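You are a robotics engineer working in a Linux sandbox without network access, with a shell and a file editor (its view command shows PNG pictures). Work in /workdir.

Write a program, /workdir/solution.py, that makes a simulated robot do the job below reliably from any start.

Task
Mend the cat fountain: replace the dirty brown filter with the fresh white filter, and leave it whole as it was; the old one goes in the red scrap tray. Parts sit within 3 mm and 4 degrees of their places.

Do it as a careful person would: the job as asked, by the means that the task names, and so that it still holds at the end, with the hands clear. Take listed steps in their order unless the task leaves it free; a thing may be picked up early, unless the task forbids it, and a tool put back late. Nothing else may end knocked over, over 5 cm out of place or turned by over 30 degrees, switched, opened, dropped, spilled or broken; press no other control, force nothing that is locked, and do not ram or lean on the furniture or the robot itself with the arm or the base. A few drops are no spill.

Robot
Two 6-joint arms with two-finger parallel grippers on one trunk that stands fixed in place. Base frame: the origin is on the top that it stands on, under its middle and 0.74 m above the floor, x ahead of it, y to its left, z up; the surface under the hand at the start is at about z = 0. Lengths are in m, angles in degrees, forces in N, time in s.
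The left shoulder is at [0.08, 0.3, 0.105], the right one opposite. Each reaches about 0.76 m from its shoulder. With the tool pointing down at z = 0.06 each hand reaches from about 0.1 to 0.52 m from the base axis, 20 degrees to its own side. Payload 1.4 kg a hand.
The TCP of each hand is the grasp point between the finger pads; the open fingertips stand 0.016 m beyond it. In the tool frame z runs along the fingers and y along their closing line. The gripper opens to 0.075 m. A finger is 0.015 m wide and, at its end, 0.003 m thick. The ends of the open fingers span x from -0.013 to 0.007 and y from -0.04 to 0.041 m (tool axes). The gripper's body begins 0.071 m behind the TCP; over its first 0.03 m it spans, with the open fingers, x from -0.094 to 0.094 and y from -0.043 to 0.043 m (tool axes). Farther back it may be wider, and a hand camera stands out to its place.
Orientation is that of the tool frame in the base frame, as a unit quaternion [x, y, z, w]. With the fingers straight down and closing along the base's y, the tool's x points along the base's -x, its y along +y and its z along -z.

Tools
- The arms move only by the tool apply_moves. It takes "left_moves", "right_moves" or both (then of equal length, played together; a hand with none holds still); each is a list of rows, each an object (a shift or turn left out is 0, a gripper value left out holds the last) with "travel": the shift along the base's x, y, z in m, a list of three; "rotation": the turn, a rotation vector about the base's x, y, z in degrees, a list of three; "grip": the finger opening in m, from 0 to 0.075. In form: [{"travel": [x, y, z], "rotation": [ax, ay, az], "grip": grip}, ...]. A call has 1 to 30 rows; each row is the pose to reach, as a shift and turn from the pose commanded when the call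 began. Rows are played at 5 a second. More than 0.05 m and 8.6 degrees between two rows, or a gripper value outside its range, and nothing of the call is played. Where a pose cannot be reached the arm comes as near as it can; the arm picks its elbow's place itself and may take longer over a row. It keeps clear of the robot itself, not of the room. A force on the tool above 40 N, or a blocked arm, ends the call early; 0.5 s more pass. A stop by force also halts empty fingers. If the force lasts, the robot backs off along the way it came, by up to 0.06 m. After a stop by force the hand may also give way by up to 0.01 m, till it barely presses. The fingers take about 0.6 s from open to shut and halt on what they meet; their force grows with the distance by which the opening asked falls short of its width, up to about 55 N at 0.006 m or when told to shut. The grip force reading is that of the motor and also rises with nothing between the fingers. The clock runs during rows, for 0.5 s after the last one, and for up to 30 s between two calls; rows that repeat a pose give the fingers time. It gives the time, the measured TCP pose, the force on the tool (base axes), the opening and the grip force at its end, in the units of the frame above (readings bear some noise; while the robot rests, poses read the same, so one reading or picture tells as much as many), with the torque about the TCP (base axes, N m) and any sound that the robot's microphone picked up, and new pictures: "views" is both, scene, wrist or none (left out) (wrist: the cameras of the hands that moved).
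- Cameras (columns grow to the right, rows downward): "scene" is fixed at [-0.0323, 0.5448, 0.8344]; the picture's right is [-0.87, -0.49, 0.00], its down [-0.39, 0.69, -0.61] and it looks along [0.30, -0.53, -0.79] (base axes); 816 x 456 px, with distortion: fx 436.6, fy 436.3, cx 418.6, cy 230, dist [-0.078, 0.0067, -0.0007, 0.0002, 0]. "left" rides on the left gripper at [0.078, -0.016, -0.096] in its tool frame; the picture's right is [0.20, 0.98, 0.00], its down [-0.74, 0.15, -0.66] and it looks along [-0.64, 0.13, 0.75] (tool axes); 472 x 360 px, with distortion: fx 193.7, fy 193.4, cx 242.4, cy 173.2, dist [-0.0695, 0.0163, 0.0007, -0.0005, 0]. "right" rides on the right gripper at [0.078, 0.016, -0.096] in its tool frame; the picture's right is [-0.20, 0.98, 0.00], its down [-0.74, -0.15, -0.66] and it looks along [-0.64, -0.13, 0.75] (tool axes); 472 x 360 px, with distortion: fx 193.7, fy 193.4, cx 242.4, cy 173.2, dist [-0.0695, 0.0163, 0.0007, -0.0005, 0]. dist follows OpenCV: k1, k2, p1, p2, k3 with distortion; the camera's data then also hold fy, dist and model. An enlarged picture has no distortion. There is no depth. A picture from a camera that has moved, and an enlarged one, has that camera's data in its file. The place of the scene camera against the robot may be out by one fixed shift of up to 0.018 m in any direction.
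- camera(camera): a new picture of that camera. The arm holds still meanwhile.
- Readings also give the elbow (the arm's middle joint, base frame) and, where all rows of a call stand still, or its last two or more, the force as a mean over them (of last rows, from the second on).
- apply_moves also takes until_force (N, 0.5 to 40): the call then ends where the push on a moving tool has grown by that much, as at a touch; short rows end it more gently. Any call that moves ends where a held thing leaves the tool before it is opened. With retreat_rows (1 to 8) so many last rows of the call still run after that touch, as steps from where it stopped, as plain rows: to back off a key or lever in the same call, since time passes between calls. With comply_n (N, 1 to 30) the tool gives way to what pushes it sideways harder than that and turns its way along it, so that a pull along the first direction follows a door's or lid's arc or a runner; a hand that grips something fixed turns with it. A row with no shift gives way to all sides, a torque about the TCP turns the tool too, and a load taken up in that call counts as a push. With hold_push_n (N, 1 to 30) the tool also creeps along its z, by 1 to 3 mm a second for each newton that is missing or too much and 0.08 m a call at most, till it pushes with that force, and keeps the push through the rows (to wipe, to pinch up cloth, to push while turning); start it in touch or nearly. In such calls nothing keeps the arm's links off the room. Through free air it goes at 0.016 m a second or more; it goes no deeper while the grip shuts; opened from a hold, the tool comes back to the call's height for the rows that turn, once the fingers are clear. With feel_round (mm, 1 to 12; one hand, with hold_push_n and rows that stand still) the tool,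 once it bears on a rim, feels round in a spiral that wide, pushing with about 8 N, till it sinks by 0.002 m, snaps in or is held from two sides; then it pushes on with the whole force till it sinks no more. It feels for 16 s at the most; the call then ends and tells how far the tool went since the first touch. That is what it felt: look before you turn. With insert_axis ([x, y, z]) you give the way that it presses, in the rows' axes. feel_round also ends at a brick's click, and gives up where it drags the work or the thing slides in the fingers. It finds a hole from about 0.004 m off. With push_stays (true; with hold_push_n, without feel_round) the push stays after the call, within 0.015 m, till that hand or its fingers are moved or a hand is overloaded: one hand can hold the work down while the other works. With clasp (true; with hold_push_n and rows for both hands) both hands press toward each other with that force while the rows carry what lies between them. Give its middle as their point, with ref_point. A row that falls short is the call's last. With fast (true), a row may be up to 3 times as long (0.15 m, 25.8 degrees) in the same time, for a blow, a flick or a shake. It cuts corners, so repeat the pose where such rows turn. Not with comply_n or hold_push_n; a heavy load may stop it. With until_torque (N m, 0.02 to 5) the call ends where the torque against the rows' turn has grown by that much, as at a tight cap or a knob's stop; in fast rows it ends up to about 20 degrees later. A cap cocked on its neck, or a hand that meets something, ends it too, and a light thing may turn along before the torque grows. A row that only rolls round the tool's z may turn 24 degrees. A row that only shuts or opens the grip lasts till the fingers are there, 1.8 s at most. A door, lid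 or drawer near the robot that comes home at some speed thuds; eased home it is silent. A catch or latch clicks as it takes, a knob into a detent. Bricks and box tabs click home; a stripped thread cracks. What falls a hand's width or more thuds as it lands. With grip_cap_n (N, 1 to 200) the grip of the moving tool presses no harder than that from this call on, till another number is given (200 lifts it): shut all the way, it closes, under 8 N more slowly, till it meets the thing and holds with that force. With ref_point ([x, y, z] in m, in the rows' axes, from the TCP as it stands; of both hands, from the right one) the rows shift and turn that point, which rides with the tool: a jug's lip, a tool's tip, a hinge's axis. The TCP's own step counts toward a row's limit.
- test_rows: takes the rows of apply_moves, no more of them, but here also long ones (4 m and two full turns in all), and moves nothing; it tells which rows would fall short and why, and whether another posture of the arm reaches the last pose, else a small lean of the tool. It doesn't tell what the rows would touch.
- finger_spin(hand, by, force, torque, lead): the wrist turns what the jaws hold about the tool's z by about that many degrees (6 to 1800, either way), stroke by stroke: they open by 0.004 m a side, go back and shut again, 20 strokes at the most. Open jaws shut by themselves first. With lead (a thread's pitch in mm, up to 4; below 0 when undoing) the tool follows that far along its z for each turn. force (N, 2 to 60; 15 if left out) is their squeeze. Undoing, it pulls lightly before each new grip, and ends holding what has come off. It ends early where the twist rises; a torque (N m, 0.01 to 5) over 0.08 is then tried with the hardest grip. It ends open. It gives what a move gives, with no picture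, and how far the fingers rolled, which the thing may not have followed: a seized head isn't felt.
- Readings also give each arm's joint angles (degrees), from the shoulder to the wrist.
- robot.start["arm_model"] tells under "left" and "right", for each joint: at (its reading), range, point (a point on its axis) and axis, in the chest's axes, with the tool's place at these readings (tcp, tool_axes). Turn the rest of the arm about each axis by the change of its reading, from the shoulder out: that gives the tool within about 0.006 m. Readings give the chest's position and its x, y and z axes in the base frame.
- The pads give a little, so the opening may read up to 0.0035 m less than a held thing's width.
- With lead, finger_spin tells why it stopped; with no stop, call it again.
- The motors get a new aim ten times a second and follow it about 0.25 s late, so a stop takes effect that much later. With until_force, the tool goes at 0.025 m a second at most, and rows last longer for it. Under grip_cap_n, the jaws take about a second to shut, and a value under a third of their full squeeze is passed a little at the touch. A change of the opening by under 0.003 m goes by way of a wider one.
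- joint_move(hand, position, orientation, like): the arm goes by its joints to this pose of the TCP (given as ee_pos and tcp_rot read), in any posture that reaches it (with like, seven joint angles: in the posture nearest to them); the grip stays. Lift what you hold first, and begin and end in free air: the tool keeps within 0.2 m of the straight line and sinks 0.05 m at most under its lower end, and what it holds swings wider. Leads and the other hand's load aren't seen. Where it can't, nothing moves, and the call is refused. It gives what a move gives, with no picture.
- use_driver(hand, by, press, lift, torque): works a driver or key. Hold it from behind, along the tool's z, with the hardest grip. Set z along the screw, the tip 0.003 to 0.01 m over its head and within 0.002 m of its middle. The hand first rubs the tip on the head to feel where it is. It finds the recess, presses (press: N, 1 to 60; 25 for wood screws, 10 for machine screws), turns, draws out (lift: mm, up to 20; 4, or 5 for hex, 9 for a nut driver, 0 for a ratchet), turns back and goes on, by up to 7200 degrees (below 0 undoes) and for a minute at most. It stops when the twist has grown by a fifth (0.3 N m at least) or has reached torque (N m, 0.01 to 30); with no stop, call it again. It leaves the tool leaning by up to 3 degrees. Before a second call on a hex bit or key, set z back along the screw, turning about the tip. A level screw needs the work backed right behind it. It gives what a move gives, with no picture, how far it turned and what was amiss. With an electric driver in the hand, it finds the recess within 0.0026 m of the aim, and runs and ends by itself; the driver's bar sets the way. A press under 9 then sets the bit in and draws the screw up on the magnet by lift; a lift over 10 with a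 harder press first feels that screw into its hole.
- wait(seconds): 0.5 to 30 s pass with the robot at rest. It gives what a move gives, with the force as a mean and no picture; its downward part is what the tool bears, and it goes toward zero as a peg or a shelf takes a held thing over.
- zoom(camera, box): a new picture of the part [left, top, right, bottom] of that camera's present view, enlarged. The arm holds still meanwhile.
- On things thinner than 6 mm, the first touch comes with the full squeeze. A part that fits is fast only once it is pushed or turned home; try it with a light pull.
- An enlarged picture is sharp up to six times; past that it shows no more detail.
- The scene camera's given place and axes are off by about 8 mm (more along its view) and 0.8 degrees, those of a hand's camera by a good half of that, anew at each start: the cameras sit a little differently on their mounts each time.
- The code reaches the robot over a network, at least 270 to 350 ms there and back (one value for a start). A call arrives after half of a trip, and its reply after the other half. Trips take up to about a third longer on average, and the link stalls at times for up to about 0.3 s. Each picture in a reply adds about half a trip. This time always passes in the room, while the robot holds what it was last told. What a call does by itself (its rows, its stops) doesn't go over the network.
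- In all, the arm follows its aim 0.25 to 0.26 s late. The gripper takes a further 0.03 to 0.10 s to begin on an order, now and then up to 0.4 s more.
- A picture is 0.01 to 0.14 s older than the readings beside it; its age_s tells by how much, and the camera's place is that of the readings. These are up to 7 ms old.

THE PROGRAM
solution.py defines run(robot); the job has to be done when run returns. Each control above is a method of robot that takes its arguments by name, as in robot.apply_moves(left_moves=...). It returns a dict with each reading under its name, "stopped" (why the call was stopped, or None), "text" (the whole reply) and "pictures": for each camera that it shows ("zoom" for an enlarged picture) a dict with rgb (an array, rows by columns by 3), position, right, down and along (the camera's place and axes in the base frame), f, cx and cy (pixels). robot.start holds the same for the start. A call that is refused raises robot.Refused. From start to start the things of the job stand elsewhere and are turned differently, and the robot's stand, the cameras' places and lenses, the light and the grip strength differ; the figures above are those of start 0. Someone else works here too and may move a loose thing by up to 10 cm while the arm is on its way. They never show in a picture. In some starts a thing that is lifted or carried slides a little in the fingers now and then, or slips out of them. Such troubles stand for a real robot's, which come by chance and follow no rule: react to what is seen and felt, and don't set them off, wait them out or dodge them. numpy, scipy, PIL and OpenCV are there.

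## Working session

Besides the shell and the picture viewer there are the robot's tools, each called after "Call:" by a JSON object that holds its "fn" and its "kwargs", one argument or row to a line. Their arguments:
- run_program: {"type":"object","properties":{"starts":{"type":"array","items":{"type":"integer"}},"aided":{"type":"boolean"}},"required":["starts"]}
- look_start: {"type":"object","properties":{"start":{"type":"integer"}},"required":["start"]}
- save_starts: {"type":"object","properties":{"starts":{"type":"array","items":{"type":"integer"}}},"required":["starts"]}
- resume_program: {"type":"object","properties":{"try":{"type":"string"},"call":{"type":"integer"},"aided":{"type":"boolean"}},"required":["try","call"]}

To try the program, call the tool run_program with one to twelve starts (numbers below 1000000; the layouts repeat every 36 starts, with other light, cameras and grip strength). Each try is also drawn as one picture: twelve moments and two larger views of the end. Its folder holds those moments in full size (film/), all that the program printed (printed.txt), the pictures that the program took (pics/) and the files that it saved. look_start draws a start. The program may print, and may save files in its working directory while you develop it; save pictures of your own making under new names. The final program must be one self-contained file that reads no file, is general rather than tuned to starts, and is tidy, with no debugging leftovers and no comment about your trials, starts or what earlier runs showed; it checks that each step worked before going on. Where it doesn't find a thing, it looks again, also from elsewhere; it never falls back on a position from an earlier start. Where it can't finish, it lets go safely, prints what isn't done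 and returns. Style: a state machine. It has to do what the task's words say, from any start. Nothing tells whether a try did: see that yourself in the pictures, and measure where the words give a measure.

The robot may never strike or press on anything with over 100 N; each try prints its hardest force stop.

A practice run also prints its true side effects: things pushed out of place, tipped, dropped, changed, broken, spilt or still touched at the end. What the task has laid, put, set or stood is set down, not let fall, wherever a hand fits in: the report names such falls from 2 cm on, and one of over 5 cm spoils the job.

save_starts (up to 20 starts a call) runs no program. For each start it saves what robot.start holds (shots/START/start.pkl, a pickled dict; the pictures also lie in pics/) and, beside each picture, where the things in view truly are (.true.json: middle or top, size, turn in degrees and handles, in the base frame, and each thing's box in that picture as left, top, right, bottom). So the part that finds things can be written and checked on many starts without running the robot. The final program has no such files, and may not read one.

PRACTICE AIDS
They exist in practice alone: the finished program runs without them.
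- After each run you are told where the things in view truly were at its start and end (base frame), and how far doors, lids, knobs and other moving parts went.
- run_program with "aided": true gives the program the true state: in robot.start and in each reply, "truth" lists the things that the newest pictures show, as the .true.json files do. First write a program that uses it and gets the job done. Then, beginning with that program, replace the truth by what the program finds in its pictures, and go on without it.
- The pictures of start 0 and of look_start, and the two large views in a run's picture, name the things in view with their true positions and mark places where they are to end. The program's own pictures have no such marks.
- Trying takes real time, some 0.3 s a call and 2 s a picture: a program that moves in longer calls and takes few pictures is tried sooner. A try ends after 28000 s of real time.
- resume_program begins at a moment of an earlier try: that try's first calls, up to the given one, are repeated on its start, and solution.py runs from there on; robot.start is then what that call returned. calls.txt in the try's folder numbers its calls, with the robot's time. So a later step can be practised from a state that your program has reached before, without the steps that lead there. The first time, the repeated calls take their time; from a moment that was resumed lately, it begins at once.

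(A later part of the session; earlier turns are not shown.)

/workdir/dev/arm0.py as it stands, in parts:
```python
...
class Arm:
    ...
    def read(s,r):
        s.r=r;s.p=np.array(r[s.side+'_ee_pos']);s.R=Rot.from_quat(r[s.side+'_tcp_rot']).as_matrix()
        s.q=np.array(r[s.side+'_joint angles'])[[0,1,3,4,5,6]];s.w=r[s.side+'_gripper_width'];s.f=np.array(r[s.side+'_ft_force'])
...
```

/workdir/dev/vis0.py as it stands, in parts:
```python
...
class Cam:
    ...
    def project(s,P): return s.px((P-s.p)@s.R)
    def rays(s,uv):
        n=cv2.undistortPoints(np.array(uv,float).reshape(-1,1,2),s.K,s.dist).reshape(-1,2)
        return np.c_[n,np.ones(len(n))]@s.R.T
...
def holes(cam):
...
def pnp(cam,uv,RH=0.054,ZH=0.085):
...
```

```bash
cd /workdir/dev; cat > tips.py <<'E'
from vis0 import *
import pickle,glob
np.set_printoptions(suppress=True,linewidth=170,precision=2)
def tips(c,p,R,w,dbg=None):
    out=[]
    v=c.rgb.max(2).astype(np.float32)
    for s in (-1,1):
        T=np.array([0,s*(w/2+0.0015),0.016])
        uv=c.project(p+R@T);up=c.project(p+R@(T+[0,0,0.002]))-uv;up/=np.linalg.norm(up)
        sc=c.K[0,0]/0.135*1e-3
        a=np.arange(-16,16,0.1);b=np.arange(-14,14,0.1)
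        A,B=np.meshgrid(a,b,indexing='ij')
        X=uv[0]+sc*(A*up[0]-B*up[1]);Y=uv[1]+sc*(A*up[1]+B*up[0])
        P=cv2.remap(v,X.astype(np.float32),Y.astype(np.float32),cv2.INTER_LINEAR,borderMode=cv2.BORDER_REPLICATE)
        th=(np.percentile(P,3)+np.median(P))/2
        n,lab=cv2.connectedComponents((P<th).astype(np.uint8))
        l=np.bincount(lab[0],minlength=2)[1:].argmax()+1
        m=lab==l;wd=m.sum(1)*0.1
        top=np.nonzero(wd>1.2)[0].max()
        bb=B[top-15:top+1][m[top-15:top+1]].mean();aa=a[top]
        out.append(uv+sc*np.array([aa*up[0]-bb*up[1],aa*up[1]+bb*up[0]]))
    d=c.rays(np.array(out))@R
    W=w+0.003
    t=np.linalg.lstsq(np.c_[-d[0],d[1]],[0,W,0],rcond=None)[0]
    mid=(c.p-p)@R+(t[0]*d[0]+t[1]*d[1])/2
    return mid,np.linalg.norm(t[1]*d[1]-t[0]*d[0]-[0,W,0])
if __name__=='__main__':
  for side in ('left','right'):
    M=[]
    for f in glob.glob('../shots/*/start.pkl'):
        d=pickle.load(open(f,'rb'))
        try:m,e=tips(Cam(d['pictures'][side]),np.array(d[side+'_ee_pos']),Rot.from_quat(d[side+'_tcp_rot']).as_matrix(),d[side+'_gripper_width'])
        except Exception as x: continue
        if e<0.002:M.append(m)
    M=np.array(M)*1e3;print(side,len(M),M.mean(0),np.median(M,0),M.std(0))
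  for run in ('007_start1','007_start3','007_start11'):
    for l in pickle.load(open(f'../runs/{run}/log.pkl','rb')):
        if l['tag']=='f':
            m,e=tips(Cam(l['pic']),l['p'],l['R'],l['w']);print(run,l['side'],m*1e3,e*1e3)
  for l in pickle.load(open(f'../runs/005_start1/log.pkl','rb')):
        if l['tag']=='f' and l['w']>0.02:
            m,e=tips(Cam(l['pic']),l['p'],l['R'],l['w']);print(l['w'],l['side'],m*1e3,e*1e3)
E
python3 tips.py
```

```text
left 34 [ 3.44  0.74 19.14] [ 5.19  0.37 16.91] [6.62 3.15 7.65]
right 34 [ 5.94  0.3  16.11] [ 6.9   0.5  17.19] [5.15 2.3  5.5 ]
007_start1 left [ 6.42 -1.65 13.3 ] 0.45061843051223044
007_start1 right [ 8.1   2.68 14.75] 0.42460206018709656
007_start3 left [-0.98  5.03 24.21] 0.4656577980047916
007_start3 right [ 2.19 -0.58 22.89] 0.22936090032061504
007_start11 left [ 8.4   0.39 14.2 ] 0.7725824475788716
007_start11 right [ 7.25  0.06 12.19] 0.0682104448807047
0.075 left [ 6.41 -1.38 13.36] 0.48077070706336117
0.0298 left [ 6.97 -1.46 12.62] 0.19893920468628914
0.0748 right [ 7.52  3.05 14.87] 0.5697300133963025
0.0301 right [ 7.97  3.09 14.34] 0.17214764962070467
 ** On entry to DLASCL parameter number  4 had an illegal value
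 ** On entry to DLASCL parameter number  4 had an illegal value
 ** On entry to DLASCL parameter number  4 had an illegal value
 ** On entry to DLASCL parameter number  4 had an illegal value
 ** On entry to DLASCL parameter number  5 had an illegal value
 ** On entry to DLASCL parameter number  4 had an illegal value/workdir/dev/tips.py:20: RuntimeWarning: Mean of empty slice.
  bb=B[top-15:top+1][m[top-15:top+1]].mean();aa=a[top]
numpy/_core/_methods.py:144: RuntimeWarning: invalid value encountered in scalar divide
  ret = ret.dtype.type(ret / rcount)
```

```bash
cd /workdir/dev; cat > prof.py <<'E'
from vis0 import *
def profile(c,p,R,z0,z1,half,s=8):
    # picture resampled on the vertical plane through the axis, with a mm grid; p is the axis point at z=0
    up=R[:,2];d=p-c.p;d-=up*(d@up);d/=np.linalg.norm(d);lat=np.cross(d,up)
    a=np.arange(-half,half,1/s);z=np.arange(z1,z0,-1/s);A,Z=np.meshgrid(a,z)
    uv=c.project(p+A[...,None]*lat*1e-3+Z[...,None]*up*1e-3).astype(np.float32)
    im=cv2.remap(c.rgb[:,:,::-1],uv[...,0],uv[...,1],cv2.INTER_CUBIC).copy();o=im.copy()
    for x in range(-int(half)//10*10,int(half)+1,10): cv2.line(o,(int((x+half)*s),0),(int((x+half)*s),9999),(0,0,255),1)
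    for y in range(int(z0)//10*10,int(z1)+1,10):
        cv2.line(o,(0,int((z1-y)*s)),(9999,int((z1-y)*s)),(0,0,255),1);cv2.putText(im,str(y),(0,int((z1-y)*s)),0,0.5,(0,255,0),2)
    return cv2.addWeighted(im,0.65,o,0.35,0)
E
python3 - <<'E'
from prof import *
import pickle
L=pickle.load(open('../runs/005_start1/log.pkl','rb'))
c=Cam(L[26]['pic']);p,R,e,n,_,_=pnp(c,holes(c)[:,:2]);c=Cam(L[25]['pic'])
a=profile(c,p-R[:,2]*0.085,R,70,160,50)
c=Cam(L[20]['pic']);p,R,e,n,_,_=pnp(c,holes(c)[:,:2])
def circ(c,p,R,cs,k=2):
    im=cv2.resize(c.rgb[:,:,::-1],None,fx=k,fy=k,interpolation=cv2.INTER_CUBIC)
    t=np.arange(0,360,6)*np.pi/180
    for r,z in cs:
        for u in c.project(p+np.c_[r*np.cos(t),r*np.sin(t),0*t+z-0.085]@R.T): cv2.circle(im,tuple(np.round((u+0.5)*k-0.5).astype(int).tolist()),1,(0,0,255),-1)
    return im
b=circ(c,p,R,[(0.091,0.08),(0.091,0.089),(0.035,0.126),(0.004,0.148)])
cv2.imwrite('a.jpg',np.hstack([a[:714],b[:714]]),[1,90])
E
```

```text
(no output)
```

View /workdir/dev/a.jpg

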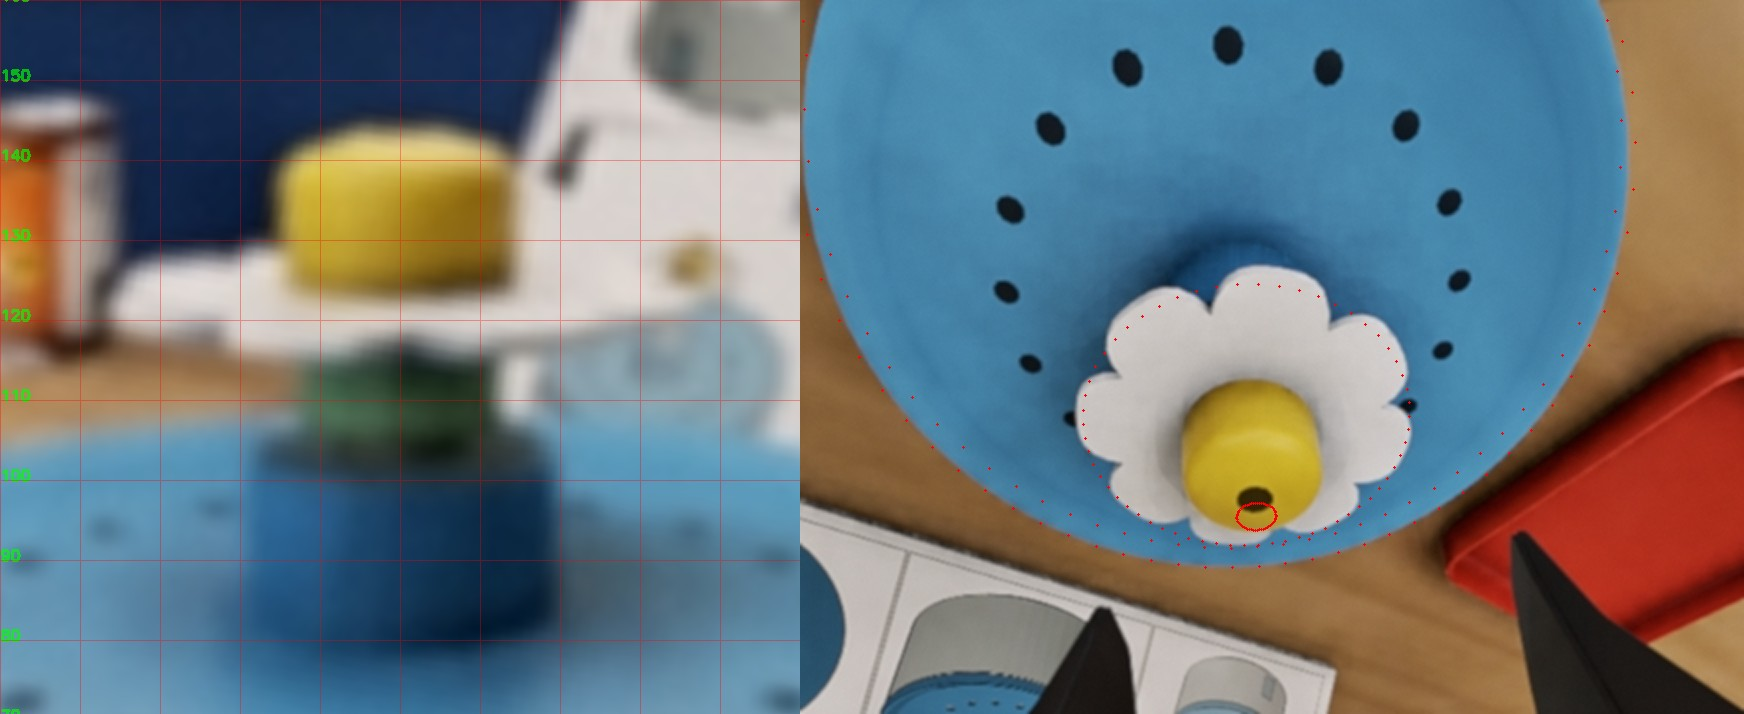

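```bash
cd /workdir; mkdir -p dev/src; cat > dev/src/10_geom.py <<'E'
import cv2
import numpy as np
from scipy import ndimage
from scipy.optimize import least_squares
from scipy.spatial.transform import Rotation

UP = np.array([0.0, 0.0, 1.0])
SIDES = ("left", "right")


# ---------------------------------------------------------------- geometry

def rot(vector):
    """Rotation matrix of a rotation vector in radians."""
    return cv2.Rodrigues(np.asarray(vector, float))[0]


def rot_z(degrees):
    return rot([0.0, 0.0, np.radians(degrees)])


def rot_vector(matrix):
    return Rotation.from_matrix(matrix).as_rotvec()


def unit(vector):
    return vector / np.linalg.norm(vector, axis=-1, keepdims=True)


def norm(vector):
    return float(np.linalg.norm(vector))


def at_height(point, z):
    return np.array([point[0], point[1], z])


def wrap(angle, period=360.0):
    return (angle + period / 2) % period - period / 2


def ring(radius, z, angles):
    return np.stack([radius * np.cos(angles), radius * np.sin(angles), z + 0 * angles], -1)


class Pose:
    """A place p and a rotation R."""

    def __init__(self, p, R=None):
        self.p = np.array(p, float)
        self.R = np.eye(3) if R is None else np.array(R, float)

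    def __matmul__(self, other):
        return Pose(self.p + self.R @ other.p, self.R @ other.R)

    def inverse(self):
        return Pose(-self.R.T @ self.p, self.R.T)

    def apply(self, points):
        return np.asarray(points) @ self.R.T + self.p

    def shifted(self, by):
        return Pose(self.p + by, self.R)

    def toward(self, other, share):
        turn = rot(share * rot_vector(other.R @ self.R.T))
        return Pose(self.p + share * (other.p - self.p), turn @ self.R)

    @property
    def tilt(self):
        return float(np.degrees(np.arccos(np.clip(self.R[2, 2], -1, 1))))

    @property
    def yaw(self):
        return float(np.degrees(np.arctan2(self.R[1, 0] - self.R[0, 1], self.R[0, 0] + self.R[1, 1])))


class Chain:
    """The kinematics of one arm, in the degrees of its six joints."""

    JOINTS = [0, 1, 3, 4, 5, 6]

    def __init__(self, model, chest):
        self.zero = np.array(model["at"])[self.JOINTS]
        self.limits = np.array(model["range"])[self.JOINTS]
        self.points = np.array(model["point"])[self.JOINTS] + chest
        self.axes = unit(np.array(model["axis"])[self.JOINTS])
        axes = Rotation.from_matrix(np.array(model["tool_axes"]).T).as_matrix()
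        self.tool = Pose(np.array(model["tcp"]) + chest, axes)

    def frames(self, q):
        """The tool's pose, and a point and the axis of each joint."""
        R, t, points, axes = np.eye(3), np.zeros(3), [], []
        for point, axis, angle in zip(self.points, self.axes, np.radians(q - self.zero)):
            points.append(R @ point + t)
            axes.append(R @ axis)
            turn = rot(axis * angle)
            t, R = t + R @ (point - turn @ point), R @ turn
        return Pose(t, R) @ self.tool, np.array(points), np.array(axes)

    def forward(self, q):
        return self.frames(q)[0]

    def jacobian(self, q):
        """Shift and turn of the tool for a radian of each joint."""
        tool, points, axes = self.frames(q)
        return tool, np.cross(axes, tool.p - points).T, axes.T

    def inverse(self, pose, q):
        """The joints nearest to q that give the pose, and whether they do."""
        q = np.array(q, float)
        for _ in range(40):
            tool, shift, turn = self.jacobian(q)
            miss = np.r_[pose.p - tool.p, 0.2 * rot_vector(pose.R @ tool.R.T)]
            if norm(miss) < 2e-5:
                return q, True
            J = np.vstack([shift, 0.2 * turn])
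            step = np.degrees(np.linalg.solve(J.T @ J + 1e-5 * np.eye(6), J.T @ miss))
            q += step * min(1.0, 20.0 / np.abs(step).max())
        return q, False

E
cat > dev/src/20_view.py <<'E'

# ---------------------------------------------------------------- pictures

class View:
    """A picture with the pose and the lens of its camera."""

    def __init__(self, picture):
        self.rgb = np.asarray(picture["rgb"]).astype(np.float32)
        axes = np.array([picture["right"], picture["down"], picture["along"]]).T
        self.pose = Pose(picture["position"], Rotation.from_matrix(axes).as_matrix())
        self.f = picture["f"]
        self.K = np.array([[self.f, 0, picture["cx"]], [0, picture.get("fy", self.f), picture["cy"]], [0, 0, 1.0]])
        self.dist = np.array(picture.get("dist", np.zeros(5)), float)
        self.size = np.array(self.rgb.shape[1::-1])
        self.tool, self.opening = None, 0.0

    def project(self, points):
        """Pixels of points; those far outside the field of view land far outside the picture."""
        c = (points - self.pose.p) @ self.pose.R
        x, y = (c[..., i] / np.maximum(c[..., 2], 1e-4) for i in (0, 1))
        r2 = np.minimum(x * x + y * y, 4.0)
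        k1, k2, p1, p2, k3 = self.dist
        gain = 1 + r2 * (k1 + r2 * (k2 + r2 * k3))
        xs, ys = np.clip(x, -2, 2), np.clip(y, -2, 2)
        u = x * gain + 2 * p1 * xs * ys + p2 * (r2 + 2 * xs * xs)
        v = y * gain + 2 * p2 * xs * ys + p1 * (r2 + 2 * ys * ys)
        return np.stack([self.K[0, 0] * u + self.K[0, 2], self.K[1, 1] * v + self.K[1, 2]], -1)

    def rays(self, pixels):
        flat = cv2.undistortPoints(np.array(pixels, float).reshape(-1, 1, 2), self.K, self.dist).reshape(-1, 2)
        return np.c_[flat, np.ones(len(flat))] @ self.pose.R.T

    def on_plane(self, pixels, plane):
        """Where the pixels' rays meet the xy plane of a pose, in that pose's axes."""
        eye, rays = plane.inverse().apply(self.pose.p), self.rays(pixels) @ plane.R
        return eye - rays * (eye[2] / rays[:, 2:])

    def inside(self, pixels, margin=1.0):
        return ((pixels >= margin) & (pixels <= self.size - 1 - margin)).all(-1)

    def scale(self, point):
        """Pixels to a metre at the point."""
        return self.f / max((point - self.pose.p) @ self.pose.R[:, 2], 0.02)


def sample(image, pixels):
    """The image's values at a two-dimensional array of pixels."""
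    pixels = np.clip(pixels, -9999, 9999).astype(np.float32)
    return cv2.remap(image, pixels[..., 0], pixels[..., 1], cv2.INTER_LINEAR, borderMode=cv2.BORDER_REPLICATE)

E
cat > dev/src/40_arm.py <<'E'

# ---------------------------------------------------------------- arms

OPEN = 0.075
FINGER_END = 0.016                                   # the fingertips beyond the TCP
TIP_CORNER = np.array([0.0035, 0.0, FINGER_END])     # between the tips' corners that the camera sees
DEAD_BAND = np.array([0.34, 0.85, 0.52, 0.62, 0.68, 0.58])   # degrees that friction holds each joint back


class Bumped(Exception):
    """A move was stopped on its way."""


class Arm:
    """One arm with its camera. Its poses are true ones: the readings corrected by the calibration."""

    def __init__(self, robot, side):
        self.robot, self.side = robot, side
        start = robot.start
        self.chain = Chain(start["arm_model"][side], np.array(start["chest position"]))
        self.base = at_height(self.chain.points[0], 0.0)
        self.errors = np.zeros(12)          # joint offsets (degrees), camera shift (mm) and turn (degrees)
        self.q = self.chain.zero
        self.take(start)
        self.command, self.q_command = self.reading, self.q
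        self.sag = np.zeros(6)              # the middle of each joint's dead band
        self.lens = View(start["pictures"][side])
        self.mount = self.reading.inverse() @ self.lens.pose

    def take(self, reply):
        """Takes the readings of a reply."""
        side = self.side
        self.reading = Pose(reply[side + "_ee_pos"], Rotation.from_quat(reply[side + "_tcp_rot"]).as_matrix())
        self.q = self.chain.inverse(self.reading, self.q)[0]
        self.opening = reply[side + "_gripper_width"]
        self.force = np.array(reply.get(side + "_mean force", reply[side + "_ft_force"]))

    @property
    def pose(self):
        return self.chain.forward(self.q + self.errors[:6])

    def camera_pose(self, q, errors):
        mount = Pose(self.mount.p + 1e-3 * errors[6:9], rot(np.radians(errors[9:])) @ self.mount.R)
        return self.chain.forward(q + errors[:6]) @ mount

    def azimuth(self, point):
        return float(np.degrees(np.arctan2(point[1] - self.base[1], point[0] - self.base[0])))

    def radius(self, point):
        return norm(point[:2] - self.base[:2])

    def outward(self, point):
        return rot_z(self.azimuth(point))[:, 0]

    def stance(self, point, lean, azimuth=None):
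        """The tool at a point, its fingers leaning away from the arm's base."""
        azimuth = self.azimuth(point) if azimuth is None else azimuth
        return Pose(point, rot_z(azimuth) @ rot([0, -np.radians(lean), 0]) @ np.diag([-1.0, 1.0, -1.0]))

    def joints(self, pose, near=None):
        """The readings that give a true pose, and whether they are well within reach."""
        if near is None:
            near = np.array([self.azimuth(pose.p) * self.chain.axes[0, 2], 0, 100, 60, 90, 0])
        q, found = self.chain.inverse(pose, near + self.errors[:6])
        q = q - self.errors[:6]
        low, high = self.chain.limits.T
        return q, found and bool((q > low + 4).all() and (q < high - 4).all() and q[2] > 28)

    def least_lean(self, points, least=15.0):
        """The smallest lean with which the tool reaches all the points."""
        for lean in np.arange(least, 46.0, 2.0):
            if all(self.joints(self.stance(point, lean))[1] for point in points):
                return float(lean)
        return None

    def play(self, path, grip=None, rest=1):
        """Runs through a list of joint readings, each joint's command leading by its dead band."""
        lead = np.clip((self.q_command - self.q - self.sag) / DEAD_BAND, -1, 1)
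        commands, last = [], self.q
        for q in path:
            lead = np.clip(lead + (q - last) / 0.06, -1, 1)
            commands.append(np.clip(q + self.sag + lead * DEAD_BAND, *self.chain.limits.T))
            last = q
        before = self.q
        self.send(commands + commands[-1:] * rest, grip)
        lag = self.q_command - self.q
        followed = (np.abs(self.q - before) > 0.25) & (np.abs(lead) == 1)
        self.sag = self.sag + 0.35 * followed * (lag - lead * DEAD_BAND - self.sag)
        self.sag = np.clip(self.sag, lag - 1.15 * DEAD_BAND, lag + 1.15 * DEAD_BAND)

    def send(self, commands, grip=None):
        for first in range(0, len(commands), 30):
            rows = []
            for q in commands[first:first + 30]:
                pose = self.chain.forward(q)
                rows.append({"travel": (pose.p - self.command.p).tolist(),
                             "rotation": np.degrees(rot_vector(pose.R @ self.command.R.T)).tolist()})
                if grip is not None:
                    rows[-1]["grip"] = float(np.clip(grip, 0.0, OPEN))
            reply = self.robot.apply_moves(**{self.side + "_moves": rows})
            self.take(reply)
            self.command, self.q_command = pose, q
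            if reply["stopped"]:
                self.command, self.q_command, self.sag = self.reading, self.q, np.zeros(6)
                raise Bumped(str(reply["stopped"]))

    def move(self, *poses, step=0.03, grip=None):
        """Moves in straight lines through true poses."""
        path, last = [self.q], self.pose
        for pose in poses:
            turn = np.degrees(norm(rot_vector(pose.R @ last.R.T)))
            count = int(np.ceil(max(norm(pose.p - last.p) / step, turn / 4.5, 1e-6)))
            for i in range(count):
                path.append(self.joints(last.toward(pose, (i + 1) / count), path[-1])[0])
            last = pose
        self.play(path[1:], grip)

    def settle(self, pose, within=0.001, tries=4):
        for _ in range(tries):
            if norm(self.pose.p - pose.p) < within:
                break
            self.move(pose, step=0.01)

    def grip(self, opening):
        self.send([self.q_command] * 5, opening)

    def view(self, picture):
        view = View(picture)
        view.q = self.chain.inverse(view.pose @ self.mount.inverse(), self.q)[0]
        view.pose = self.camera_pose(view.q, self.errors)
        view.tool, view.opening = self.chain.forward(view.q + self.errors[:6]), self.opening
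        return view

    def look(self, points=None):
        """A new picture of the hand's camera, enlarged to the points if there are any."""
        if points is None:
            return self.view(self.robot.camera(camera=self.side)["pictures"][self.side])
        self.lens.pose = self.camera_pose(self.q, self.errors)
        pixels = np.clip(self.lens.project(points), 0, self.lens.size - 1)
        middle, span = (pixels.max(0) + pixels.min(0)) / 2, np.ptp(pixels, axis=0) + 10
        half = np.clip((span / self.lens.size).max(), 1 / 6, 1) * self.lens.size / 2
        middle = np.clip(middle, half, self.lens.size - half)
        box = [int(round(value)) for value in np.r_[middle - half, middle + half]]
        return self.view(self.robot.zoom(camera=self.side, box=box)["pictures"]["zoom"])

E
cat > dev/src/50_calib.py <<'E'

# ---------------------------------------------------------------- calibration

def finger_tips(view):
    """The middle between the open fingers' tips in the tool's axes as the picture shows it, or None."""
    brightness, pixels = view.rgb.max(2), []
    along, across = np.meshgrid(np.arange(-18, 18, 0.1), np.arange(-14, 14, 0.1), indexing="ij")
    apart = view.opening + 0.003
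    for sign in (-1, 1):
        tip = TIP_CORNER + [0, sign * apart / 2, 0]
        middle, beyond = view.project(view.tool.apply([tip, tip + 0.002 * UP]))
        axis = unit(beyond - middle) * view.scale(view.tool.apply(tip)) * 1e-3
        grid = middle + along[..., None] * axis + across[..., None] * [-axis[1], axis[0]]
        patch = sample(brightness, grid)
        dark = patch < (np.percentile(patch, 3) + np.percentile(patch, 70)) / 2
        labels = cv2.connectedComponents(dark.astype(np.uint8))[1]
        finger = labels == np.bincount(labels[0], minlength=2)[1:].argmax() + 1
        rows = np.nonzero(finger.sum(1) > 12)[0]
        if len(rows) < 20 or rows[-1] > len(patch) - 5 or finger[rows[-1] - 15].sum() > 70:
            return None
        end = rows[-1]
        pixels.append(grid[end, int(round(np.nonzero(finger[end - 15:end + 1])[1].mean()))])
    rays = view.rays(pixels) @ view.tool.R
    depths = np.linalg.lstsq(np.c_[-rays[0], rays[1]], [0, apart, 0], rcond=None)[0]
    tips = rays * depths[:, None]
    if norm(tips[1] - tips[0] - [0, apart, 0]) > 0.002:
        return None
    return view.tool.inverse().apply(view.pose.p) + tips.mean(0)


class Calibration:
    """Finds both arms' joint offsets and camera mounts from views of the fingertips and of the resting dish."""

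    SPREAD = np.array([2.0, 1.5, 3.0, 3.0, 2.0, 2.0, 5.0, 5.0, 5.0, 0.4, 0.4, 0.4])

    def __init__(self, arms):
        self.arms, self.shifts, self.sightings = arms, {}, []

    def add_tips(self, arm, tips):
        self.shifts[arm] = arm.errors[6:9] + 1e3 * (TIP_CORNER - tips)
        arm.errors[6:9] = self.shifts[arm]

    def add_dish(self, arm, view, pose, stand):
        """Views with the same stand show the dish in the same place."""
        self.sightings.append((arm, view.q, view.pose.inverse() @ pose, stand))

    def misses(self, x):
        errors = dict(zip(self.arms, x.reshape(-1, 12)))
        out = [errors[arm] / self.SPREAD for arm in self.arms]
        out += [(errors[arm][6:9] - shift) / 0.4 for arm, shift in self.shifts.items()]
        stands = {}
        for arm, q, seen, stand in self.sightings:
            pose = arm.camera_pose(q, errors[arm]) @ seen
            out.append(np.r_[(pose.p[2] - DISH.seat) / 0.001, np.degrees(pose.R[:2, 2]) / 0.15])
            stands.setdefault(stand, []).append(np.r_[pose.p[:2], pose.yaw])
        for places in map(np.array, stands.values()):
            places[:, 2] = wrap(places[:, 2] - places[0, 2], DISH.period)
            out.append(((places - places.mean(0)) / [0.001, 0.001, 0.2]).ravel())
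        return np.concatenate(out)

    def solve(self):
        """Updates the arms, and returns the largest miss that is left, in standard deviations."""
        fit = least_squares(self.misses, np.concatenate([arm.errors for arm in self.arms]), max_nfev=8, loss="soft_l1", f_scale=3)
        for arm, errors in zip(self.arms, fit.x.reshape(-1, 12)):
            arm.errors = errors.copy()
        return float(np.abs(fit.fun).max())

E
cat > dev/src/30_tmp.py <<'E'
class DISH: seat=0.08;period=20
HOLE_RING, HOLE_Z = 0.054, 0.009
def dish_holes(view):
    b, r = view.rgb[..., 2], view.rgb[..., 0]
    blue = ((b > 1.35 * r + 10) & (b > 80)).astype(np.uint8)
    n, lab, st, cen = cv2.connectedComponentsWithStats(1 - blue, connectivity=4)
    out = []
    for i in range(1, n):
        x, y, w, h, a = st[i]
        if a < 2 or a > 900 or x < 3 or y < 3 or x + w > b.shape[1] - 3 or y + h > b.shape[0] - 3: continue
        sub = b[y-2:y+h+2, x-2:x+w+2]; m = lab[y-2:y+h+2, x-2:x+w+2] == i
        bg = np.median(sub[~m])
        if sub[m].min() > 0.6 * bg: continue
        wt = np.clip(bg * 0.9 - sub, 0, None)
        yy, xx = np.mgrid[y-2:y+h+2, x-2:x+w+2]
        out.append([(wt * xx).sum() / wt.sum(), (wt * yy).sum() / wt.sum()])
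    return np.array(out)
def fit_dish(view, guess):
    uv = dish_holes(view)
    P = view.on_plane(uv, guess.shifted(HOLE_Z*UP))[:, :2]
    best = None; rng = np.random.default_rng(0)
    for _ in range(200):
        s = P[rng.choice(len(P), 3, replace=False)]
        try: c = np.linalg.solve(np.c_[2*s, np.ones(3)], (s**2).sum(1))
        except Exception: continue
        r = np.sqrt(c[2] + c[0]**2 + c[1]**2)
        if not 0.04 < r < 0.07: continue
        inl = np.abs(np.linalg.norm(P - c[:2], axis=1) - r) < 0.004
        if best is None or inl.sum() > best[0].sum(): best = (inl, c[:2])
    inl, c = best; P = P[inl]; uv = uv[inl]
    a = np.arctan2(*(P - c).T[::-1]); o = np.argsort(a); a = a[o]; uv = uv[o]
    gap = np.diff(np.r_[a, a[0] + 2*np.pi]); s = (np.argmax(gap) + 1) % len(a); a = np.roll(a, -s); uv = np.roll(uv, -s, 0)
    k = np.r_[0, np.cumsum(np.round((np.diff(a) % (2*np.pi)) / np.radians(20)))]
    M = ring(HOLE_RING, HOLE_Z, k*np.radians(20))
    g = guess @ Pose(np.r_[c,0], rot_z(np.degrees(a[0])))
    f = lambda x: (view.project(Pose(g.p+x[:3], rot(x[3:])@g.R).apply(M)) - uv).ravel()
    s = least_squares(f, np.zeros(6), loss='soft_l1', f_scale=0.3)
    return Pose(g.p+s.x[:3], rot(s.x[3:])@g.R)
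E
cat > dev/e4.py <<'E'
import pickle
np.set_printoptions(suppress=True,linewidth=170,precision=1)
LOG=[];OUT=open('log.txt','w')
def say(*a): print(*a,file=OUT,flush=True)
def truth(r,name):
    for t in r['truth']:
        if t['name']==name:return t
def run(robot):
    try: work(robot)
    finally: pickle.dump(LOG,open('log.pkl','wb'))
def work(robot):
    F=at_height(truth(robot.start,'fountain basin')['centre'],0)
    L,R=arms=[Arm(robot,s) for s in SIDES];cal=Calibration(arms)
    T=np.radians(np.arange(0,360,15))
    def around(p,r,z0,z1): return np.vstack([ring(r,z0,T),ring(r,z1,T)])+at_height(p,0)
    def snap(a,tag,pts=None):
        v=a.look(pts);LOG.append(dict(tag=tag,side=a.side,rgb=v.rgb.astype(np.uint8),K=v.K,dist=v.dist,p=v.pose.p,R=v.pose.R,tp=v.tool.p,tR=v.tool.R,w=v.opening));return v
    def tr(tag):
        r=robot.camera(camera='scene');say(tag,[(t['name'][:9],t['centre'],t['tilt'],t['yaw'],t['foot_top_z']) for t in r['truth'] if 'centre' in t and t['name'][:3] not in('lea','can','red')]);return r
    for a in arms:
        a.move(a.stance(a.base+[0.22,0,0.2],17))
        v=snap(a,'tips',a.pose.apply([[0,s*0.05,z] for s in(-1,1) for z in(-0.005,0.035)]))
        cal.add_tips(a,finger_tips(v))
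    def watch(a): a.move(a.stance(F-0.16*a.outward(F)+0.26*UP,36))
    for a in arms:
        u=a.outward(F);w=np.cross(UP,u)
        for back,lat,z in ((0.1,0.06,0.22),(0.0,0,0.19),(0.06,-0.06,0.18)):
            p=F-u*back+w*lat+z*UP
            a.move(a.stance(p,a.least_lean([p])))
            v=snap(a,'cal',around(F,0.08,0.09,0.09));d=fit_dish(v,Pose(F+0.08*UP));cal.add_dish(a,v,d,0);say(cal.solve(),a.errors)
        watch(a)
        v=snap(a,'watch',around(F,0.1,0.03,0.14));d=fit_dish(v,Pose(F+0.08*UP));cal.add_dish(a,v,d,0);say(cal.solve(),a.errors)
    say('dish',(fit_dish(R.look(around(F,0.08,0.09,0.09)),Pose(F+0.08*UP)).p-F)*1e3)
    def both(a,tag,p,r,z0,z1,obs=True):
        snap(a,tag,around(p,r,z0,z1))
        if obs: snap(L if a is R else R,tag+'_obs',around(F,0.1,0.03,0.16))
    def transfer(a,name,src,dst,ztip,width,r,zclear):
        # src, dst: the part's foot; ztip: fingertips above the foot
        lean=a.least_lean([at_height(src,0.19),at_height(dst,0.1)]);say(name,'lean',lean)
        def tool(p):
            t=a.stance(p,lean);return t.shifted((ztip+0.006)*UP-t.R[:,2]*(FINGER_END-0.006))
        t=tool(src);atF=norm((src-F)[:2])<0.05
        a.move(t.shifted(-0.03*a.outward(src)+UP*(max(0.19,t.p[2]+0.04)-t.p[2])),grip=OPEN)
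        both(a,name+'_far',src,0.1,src[2]-0.02,src[2]+0.04,atF)
        a.move(t.shifted(0.03*UP));a.settle(t.shifted(0.03*UP))
        both(a,name+'_near',src,r+0.02,src[2],src[2]+0.04,False)
        a.move(t,step=0.008);say(' first',(a.pose.p-t.p)*1e3);a.settle(t);say(' settled',(a.pose.p-t.p)*1e3)
        both(a,name+'_at',src,r+0.02,src[2],src[2]+0.04,atF)
        a.grip(0);say(' closed',a.opening,(a.pose.p-t.p)*1e3,a.force)
        up=t.shifted(UP*(zclear-src[2]))
        a.move(up,step=0.008);say(' lifted',a.opening,(a.pose.p-up.p)*1e3,a.force,a.sag);tr(' lifted')
        both(a,name+'_up',src,r+0.01,zclear,zclear+0.04,atF)
        t=tool(dst);up=t.shifted(UP*(zclear-dst[2]))
        a.move(up);a.settle(up)
        atF=norm((dst-F)[:2])<0.05
        both(a,name+'_over',dst,r+0.01,zclear,zclear+0.04,atF);tr(' over')
        a.move(t.shifted(0.015*UP),step=0.004 if atF else 0.02);a.move(t.shifted(-0.002*UP),step=0.004);say(' down',(a.pose.p-t.p)*1e3,a.force);tr(' down')
        a.grip(width+0.025);a.move(t.shifted(0.04*UP),step=0.01);tr(' left')
        both(a,name+'_done',dst,r+0.02,dst[2],dst[2]+0.04,atF)
        a.move(at_h(a,0.19))
    def at_h(a,z): return Pose(at_height(a.pose.p,z),a.pose.R)
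    P1=np.array([0.40,-0.42,0]);P2=np.array([0.22,-0.52,0])
    transfer(R,'daisy',F+0.112*UP,P1,0.019,0.03,0.035,0.135)
    transfer(R,'dish',F+0.08*UP,P2,0.012,0.038,0.091,0.135)
    watch(R);r=tr('open');snap(R,'open',around(F,0.1,0.03,0.14))
    t=truth(r,'dirty brown filter');say(t);z=t['foot_top_z'][0]
    transfer(L,'old',F+z*UP,at_height(truth(robot.start,'red scrap tray')['centre'],0.004),0.012,0.03,0.063,0.135)
    watch(L)
    p=F-0.03*R.outward(F)+0.19*UP;R.move(R.stance(p,R.least_lean([p])));snap(R,'empty',around(F,0.1,0.05,0.12));snap(R,'pipe',around(F,0.02,0.1,0.13))
    snap(L,'empty_obs',around(F,0.1,0.03,0.14));snap(L,'pipe_obs',around(F,0.02,0.1,0.13))
    transfer(R,'new',at_height(truth(robot.start,'fresh white filter')['centre'],0),F+z*UP,0.012,0.03,0.063,0.135)
    transfer(R,'dish2',P2,F+0.08*UP,0.012,0.038,0.091,0.135)
    transfer(R,'daisy2',P1,F+0.112*UP,0.019,0.03,0.035,0.135)
E
cat dev/src/*.py dev/e4.py > solution.py
```

```text
(no output)
```

Call:
{"fn": "run_program", "kwargs": {
  "starts": [1],
  "aided": true
}}

```text
start 1: the program crashed; ended at 218 s after 145 calls; force stops 1, the hardest at 42 N; side effects: filter new is still touched; picture: runs/008_start1/film.png
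truly, at the start (base frame, m): fountain basin middle [0.306, -0.006, 0.063], turned -64.0 degrees; fresh white filter middle [0.26, -0.307, 0.013], turned 177.0 degrees; blue fountain dish middle [0.306, -0.006, 0.095], turned -64.0 degrees; daisy spout middle [0.306, -0.006, 0.13], turned -64.0 degrees; scrap tray top [0.326, 0.287, 0.004], turned -93.0 degrees; red scrap tray middle [0.326, 0.287, 0.013], turned -93.0 degrees; leaflet middle [0.634, 0.024, 0.133], turned -90.0 degrees; can of pet food middle [0.65, 0.58, 0.055], turned -82.0 degrees
truly, at the end (base frame, m): fountain basin middle [0.307, -0.007, 0.063], turned -65.0 degrees; fresh white filter middle [0.308, -0.014, 0.138], turned -130.0 degrees; blue fountain dish middle [0.212, -0.533, 0.015], turned -169.0 degrees; daisy spout middle [0.399, -0.436, 0.018], turned -135.0 degrees; dirty brown filter middle [0.334, 0.28, 0.017], turned -16.0 degrees; scrap tray top [0.326, 0.287, 0.004], turned -93.0 degrees; leaflet middle [0.634, 0.024, 0.133], turned -90.0 degrees; red scrap tray middle [0.326, 0.287, 0.013], turned -93.0 degrees
Traceback (most recent call last):
  File "solution.py", line 430, in run
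    try: work(robot)
         ~~~~^^^^^^^
  File "solution.py", line 492, in work
    transfer(R,'new',at_height(truth(robot.start,'fresh white filter')['centre'],0),F+z*UP,0.012,0.03,0.063,0.135)
    ~~~~~~~~^^^^^^^^^^^^^^^^^^^^^^^^^^^^^^^^^^^^^^^^^^^^^^^^^^^^^^^^^^^^^^^^^^^^^^^^^^^^^^^^^^^^^^^^^^^^^^^^^^^^^^
  File "solution.py", line 478, in transfer
    a.move(t.shifted(0.015*UP),step=0.004 if atF else 0.02);a.move(t.shifted(-0.002*UP),step=0.004);say(' down',(a.pose.p-t.p)*1e3,a.force);tr(' down')
                                                            ~~~~~~^^^^^^^^^^^^^^^^^^^^^^^^^^^^^^^^^
  File "solution.py", line 325, in move
    self.play(path[1:], grip)
    ~~~~~~~~~^^^^^^^^^^^^^^^^
  File "solution.py", line 294, in play
    self.send(commands + commands[-1:] * rest, grip)
    ~~~~~~~~~^^^^^^^^^^^^^^^^^^^^^^^^^^^^^^^^^^^^^^^
  File "solution.py", line 314, in send
    raise Bumped(str(reply["stopped"]))
<run_path>.Bumped: stopped in row 14 (right hand): the force on the tool passed its limit at 42 N (the readings are from after the stop); the commanded pose is now the measured one
```

```bash
cd /workdir; grep -v -e '^ over' -e '^ lifted \[' -e '^ down \[(' runs/008_start1/log.txt | sed "s/('fountain ', [^)]*), //" | cut -c1-330; cat > dev/sheet.py <<'E'
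import pickle,cv2,numpy as np,sys
L=pickle.load(open(sys.argv[1],'rb'));tags=sys.argv[2].split(',')
ims=[]
for t in tags:
    l=[l for l in L if l['tag']==t][-1];im=cv2.resize(l['rgb'][:,:,::-1],(472,360)).copy();cv2.putText(im,t,(4,16),0,0.55,(0,255,0),2);ims.append(im)
while len(ims)%4: ims.append(0*ims[0])
cv2.imwrite('/workdir/dev/a.jpg',np.vstack([np.hstack(ims[i:i+4]) for i in range(0,len(ims),4)]),[1,90])
E
python3 dev/sheet.py runs/008_start1/log.pkl daisy_at,daisy_up,dish_at,dish_up_obs,open,old_near,old_up,old_up_obs,empty,pipe_obs,new_at,new_over_obs
```

```text
0.8681690482864806 [-0.   0.3  1.2  1.4 -0.6  0.1 -2.6  1.7  2.6  0.   0.  -0. ]
0.9503784466179666 [ 0.   0.4  1.   1.5 -0.4  1.9 -2.6  1.7  2.6 -0.  -0.  -0. ]
1.230916009073324 [-0.  -0.3  2.   1.4 -0.3  1.9 -2.5  1.7  2.6  0.  -0.1 -0. ]
1.6086146930353074 [-0.  -0.2  1.9  1.4 -0.5  1.5 -2.5  1.7  2.6 -0.  -0.1  0. ]
1.6795406263668904 [ 1.1  0.5  0.8 -2.2 -0.2  1.1 -4.3 -2.8  1.2  0.  -0.   0. ]
1.680602423003314 [ 1.8 -0.5  1.9 -2.3 -0.   2.1 -4.3 -2.8  1.2 -0.  -0.1  0.1]
1.764223393451947 [ 1.9 -0.7  2.  -2.2 -0.1  2.1 -4.3 -2.8  1.2  0.  -0.2  0.1]
2.4468141463043214 [ 1.8 -0.3  1.5 -2.1 -0.3  1.8 -4.3 -2.8  1.2  0.1 -0.2  0. ]
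dish [-1.4  4.7 79.5]
daisy lean 15.0
 first [0.4 2.1 1. ]
 settled [-0.3  0.6 -0.6]
 closed 0.0275 [-4.2  3.8 -0.3] [ 1.1  1.9 -0. ]
 lifted 0.0275 [-1.5 -2.7 -3. ] [-1.3 -2.6 -1.4] [-0.1 -0.2 -1.   0.2 -0.  -0. ]
 down [ 1.1 -0.7 -1. ] [0.3 0.6 0.5]
 left [('fresh whi', [0.26, -0.307, 0.013], 0, 177.0, [0.0, 0.026]), ('blue foun', [0.307, -0.006, 0.095], 0, -65.0, [0.08, 0.109]), ('daisy spo', [0.399, -0.436, 0.018], 0, -135.0, [0.0, 0.036])]
dish lean 15.0
 first [ 1.6  1.2 -1.1]
 settled [0.1 0.2 0.4]
 closed 0.0386 [-2.5  3.3  0.5] [-2.3 -1.4 -0. ]
 lifted 0.0386 [-1.4 -1.2 -1.3] [-2.7 -1.4 -3. ] [-0.1 -0.1 -1.1  0.1  0.1 -0. ]
 down [-0.2 -1.4 -0.3] [-1.  -0.5  1.5]
 left [('fresh whi', [0.26, -0.307, 0.013], 0, 177.0, [0.0, 0.026]), ('blue foun', [0.212, -0.533, 0.015], 0, -169.0, [0.0, 0.029]), ('daisy spo', [0.399, -0.436, 0.018], 0, -135.0, [0.0, 0.036]), ('dirty bro', [0.307, -0.007, 0.069], 0, -64.0, [0.056, 0.082])]
open [('fresh whi', [0.26, -0.307, 0.013], 0, 177.0, [0.0, 0.026]), ('blue foun', [0.212, -0.533, 0.015], 0, -169.0, [0.0, 0.029]), ('daisy spo', [0.399, -0.436, 0.018], 0, -135.0, [0.0, 0.036]), ('dirty bro', [0.307, -0.007, 0.069], 0, -64.0, [0.056, 0.082])]
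{'name': 'dirty brown filter', 'centre': [0.307, -0.007, 0.069], 'size': [0.126, 0.126, 0.026], 'yaw': -64.0, 'tilt': 0, 'foot_top_z': [0.056, 0.082]}
old lean 15.0
 first [ 1.2 -2.   2.8]
 settled [-0.7 -0.1 -0.5]
 closed 0.0301 [-0.   0.2 -0. ] [ 0.8 -0.1  0.1]
 lifted 0.0301 [-0.8  1.1 -2.8] [-1.8  2.7 -1.7] [-0.1  0.1 -0.5  0.   0.1  0.1]
 down [-0.6  0.2 -1.7] [0.7 0.6 3.7]
 left [('fresh whi', [0.26, -0.307, 0.013], 0, 177.0, [0.0, 0.026]), ('blue foun', [0.212, -0.533, 0.015], 0, -169.0, [0.0, 0.029]), ('daisy spo', [0.399, -0.436, 0.018], 0, -135.0, [0.0, 0.036]), ('dirty bro', [0.334, 0.28, 0.017], 0, -16.0, [0.004, 0.03])]
new lean 15.0
 first [ 0.5 -0.4 -0.5]
 settled [ 0.5 -0.4 -0.5]
 closed 0.0309 [ 0.9 -0.2 -1. ] [-0.1 -0.3  2.6]
 lifted 0.0309 [-0.8 -0.1 -4.3] [-1.2  0.8 -2. ] [ 0.1 -0.1 -0.7  0.1 -0.1 -0. ]
```

View /workdir/dev/a.jpg

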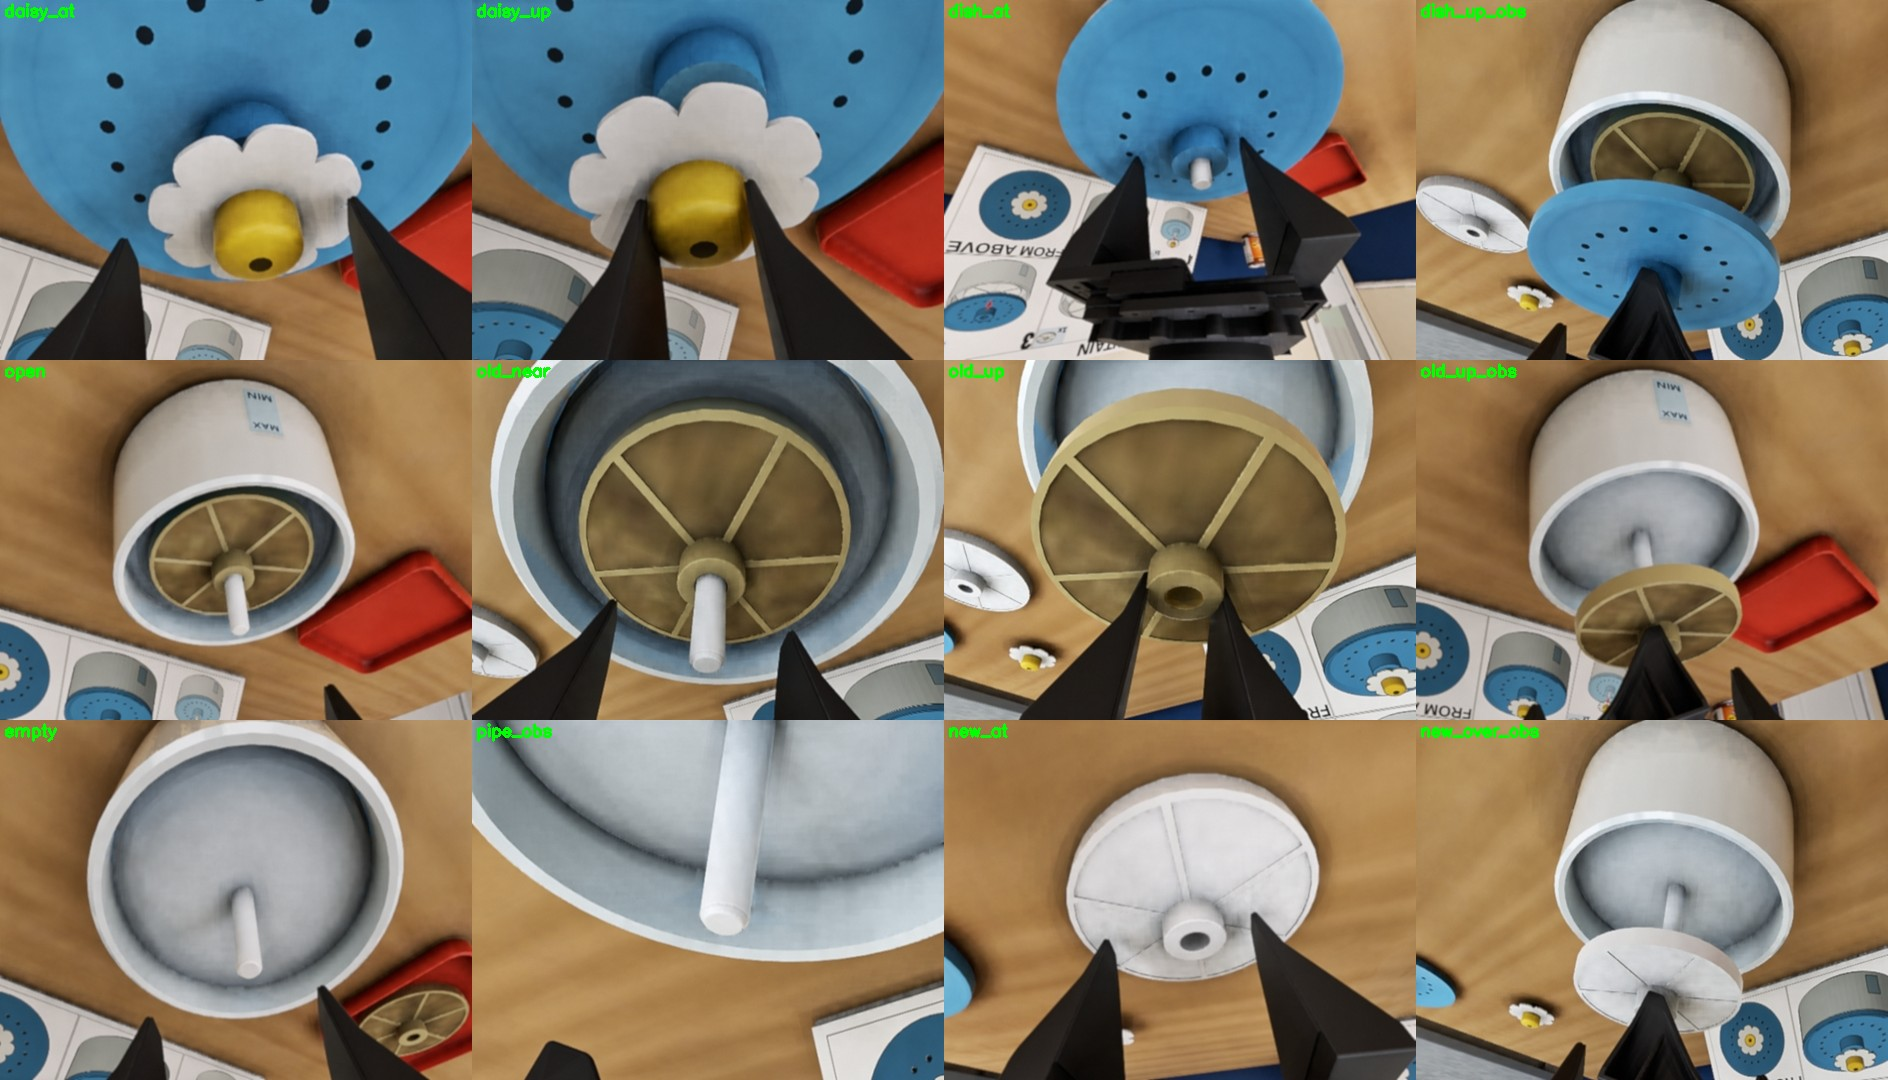

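```bash
cd /workdir/dev; cat > lib.py <<'E'
import glob,pickle,os
for _f in sorted(glob.glob('/workdir/dev/src/*.py')): exec(compile(open(_f).read(),_f,'exec'))
np.set_printoptions(suppress=True,linewidth=170,precision=1)
def mkview(l):
    K=l['K'];R=l['R']
    v=View(dict(rgb=l['rgb'],position=l['p'],right=R[:,0],down=R[:,1],along=R[:,2],f=K[0,0],fy=K[1,1],cx=K[0,2],cy=K[1,2],dist=l['dist']))
    if l.get('tp') is not None: v.tool=Pose(l['tp'],l['tR']);v.opening=l['w']
    return v
def load(run): return pickle.load(open(f'/workdir/runs/{run}/log.pkl','rb'))
def byTag(L,t): return mkview([l for l in L if l['tag']==t][-1])
def draw(v,pts,k=2,cols=None):
    im=cv2.resize(v.rgb[:,:,::-1].astype(np.uint8),None,fx=k,fy=k,interpolation=cv2.INTER_CUBIC)
    for i,u in enumerate(v.project(pts)):
        if abs(u).max()<5000: cv2.circle(im,tuple(np.round((u+0.5)*k-0.5).astype(int).tolist()),1,(0,0,255) if cols is None or not cols[i] else (0,255,0),-1)
    return im
def topdown(v,pose,half,s):
    a=np.arange(-half,half,1/s)*1e-3;X,Y=np.meshgrid(a,-a)
    im=sample(v.rgb,v.project(pose.apply(np.stack([X,Y,0*X],-1))))[:,:,::-1].astype(np.uint8).copy()
    return im
def sheet(ims,n,size=None,name='a.jpg'):
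    size=size or ims[0].shape[1::-1]
    ims=[cv2.resize(i,size,interpolation=cv2.INTER_AREA) for i in ims]
    while len(ims)%n: ims.append(0*ims[0])
    cv2.imwrite('/workdir/dev/'+name,np.vstack([np.hstack(ims[i:i+n]) for i in range(0,len(ims),n)]),[1,90])
E
python3 - <<'E'
from lib import *
L=load('008_start1')
v=byTag(L,'daisy_near');d=fit_dish(v,Pose([0.306,-0.006,0.08]));print(d.p*1e3,d.tilt)
def grid(im,half,s,rs):
    for r in rs: cv2.circle(im,(int(half*s),int(half*s)),int(r*s),(0,0,255),1)
    return im
a=grid(topdown(v,d@Pose([0,0,0.048]),45,8),45,8,[15,25,30,35])
T=np.radians(np.arange(0,360,4))
v=byTag(L,'daisy_far');d=fit_dish(v,Pose([0.306,-0.006,0.08]))
b=draw(v,d.apply(np.vstack([ring(0.091,0,T),ring(0.091,0.012,T),ring(0.09,-0.08,T),ring(0.019,0.009,T),ring(0.0035,0.068,T[::6])])))
sheet([a,b[:720,112:832]],2)
E
```

```text
[303.8   1.   80.4] 0.13667841316158452
```

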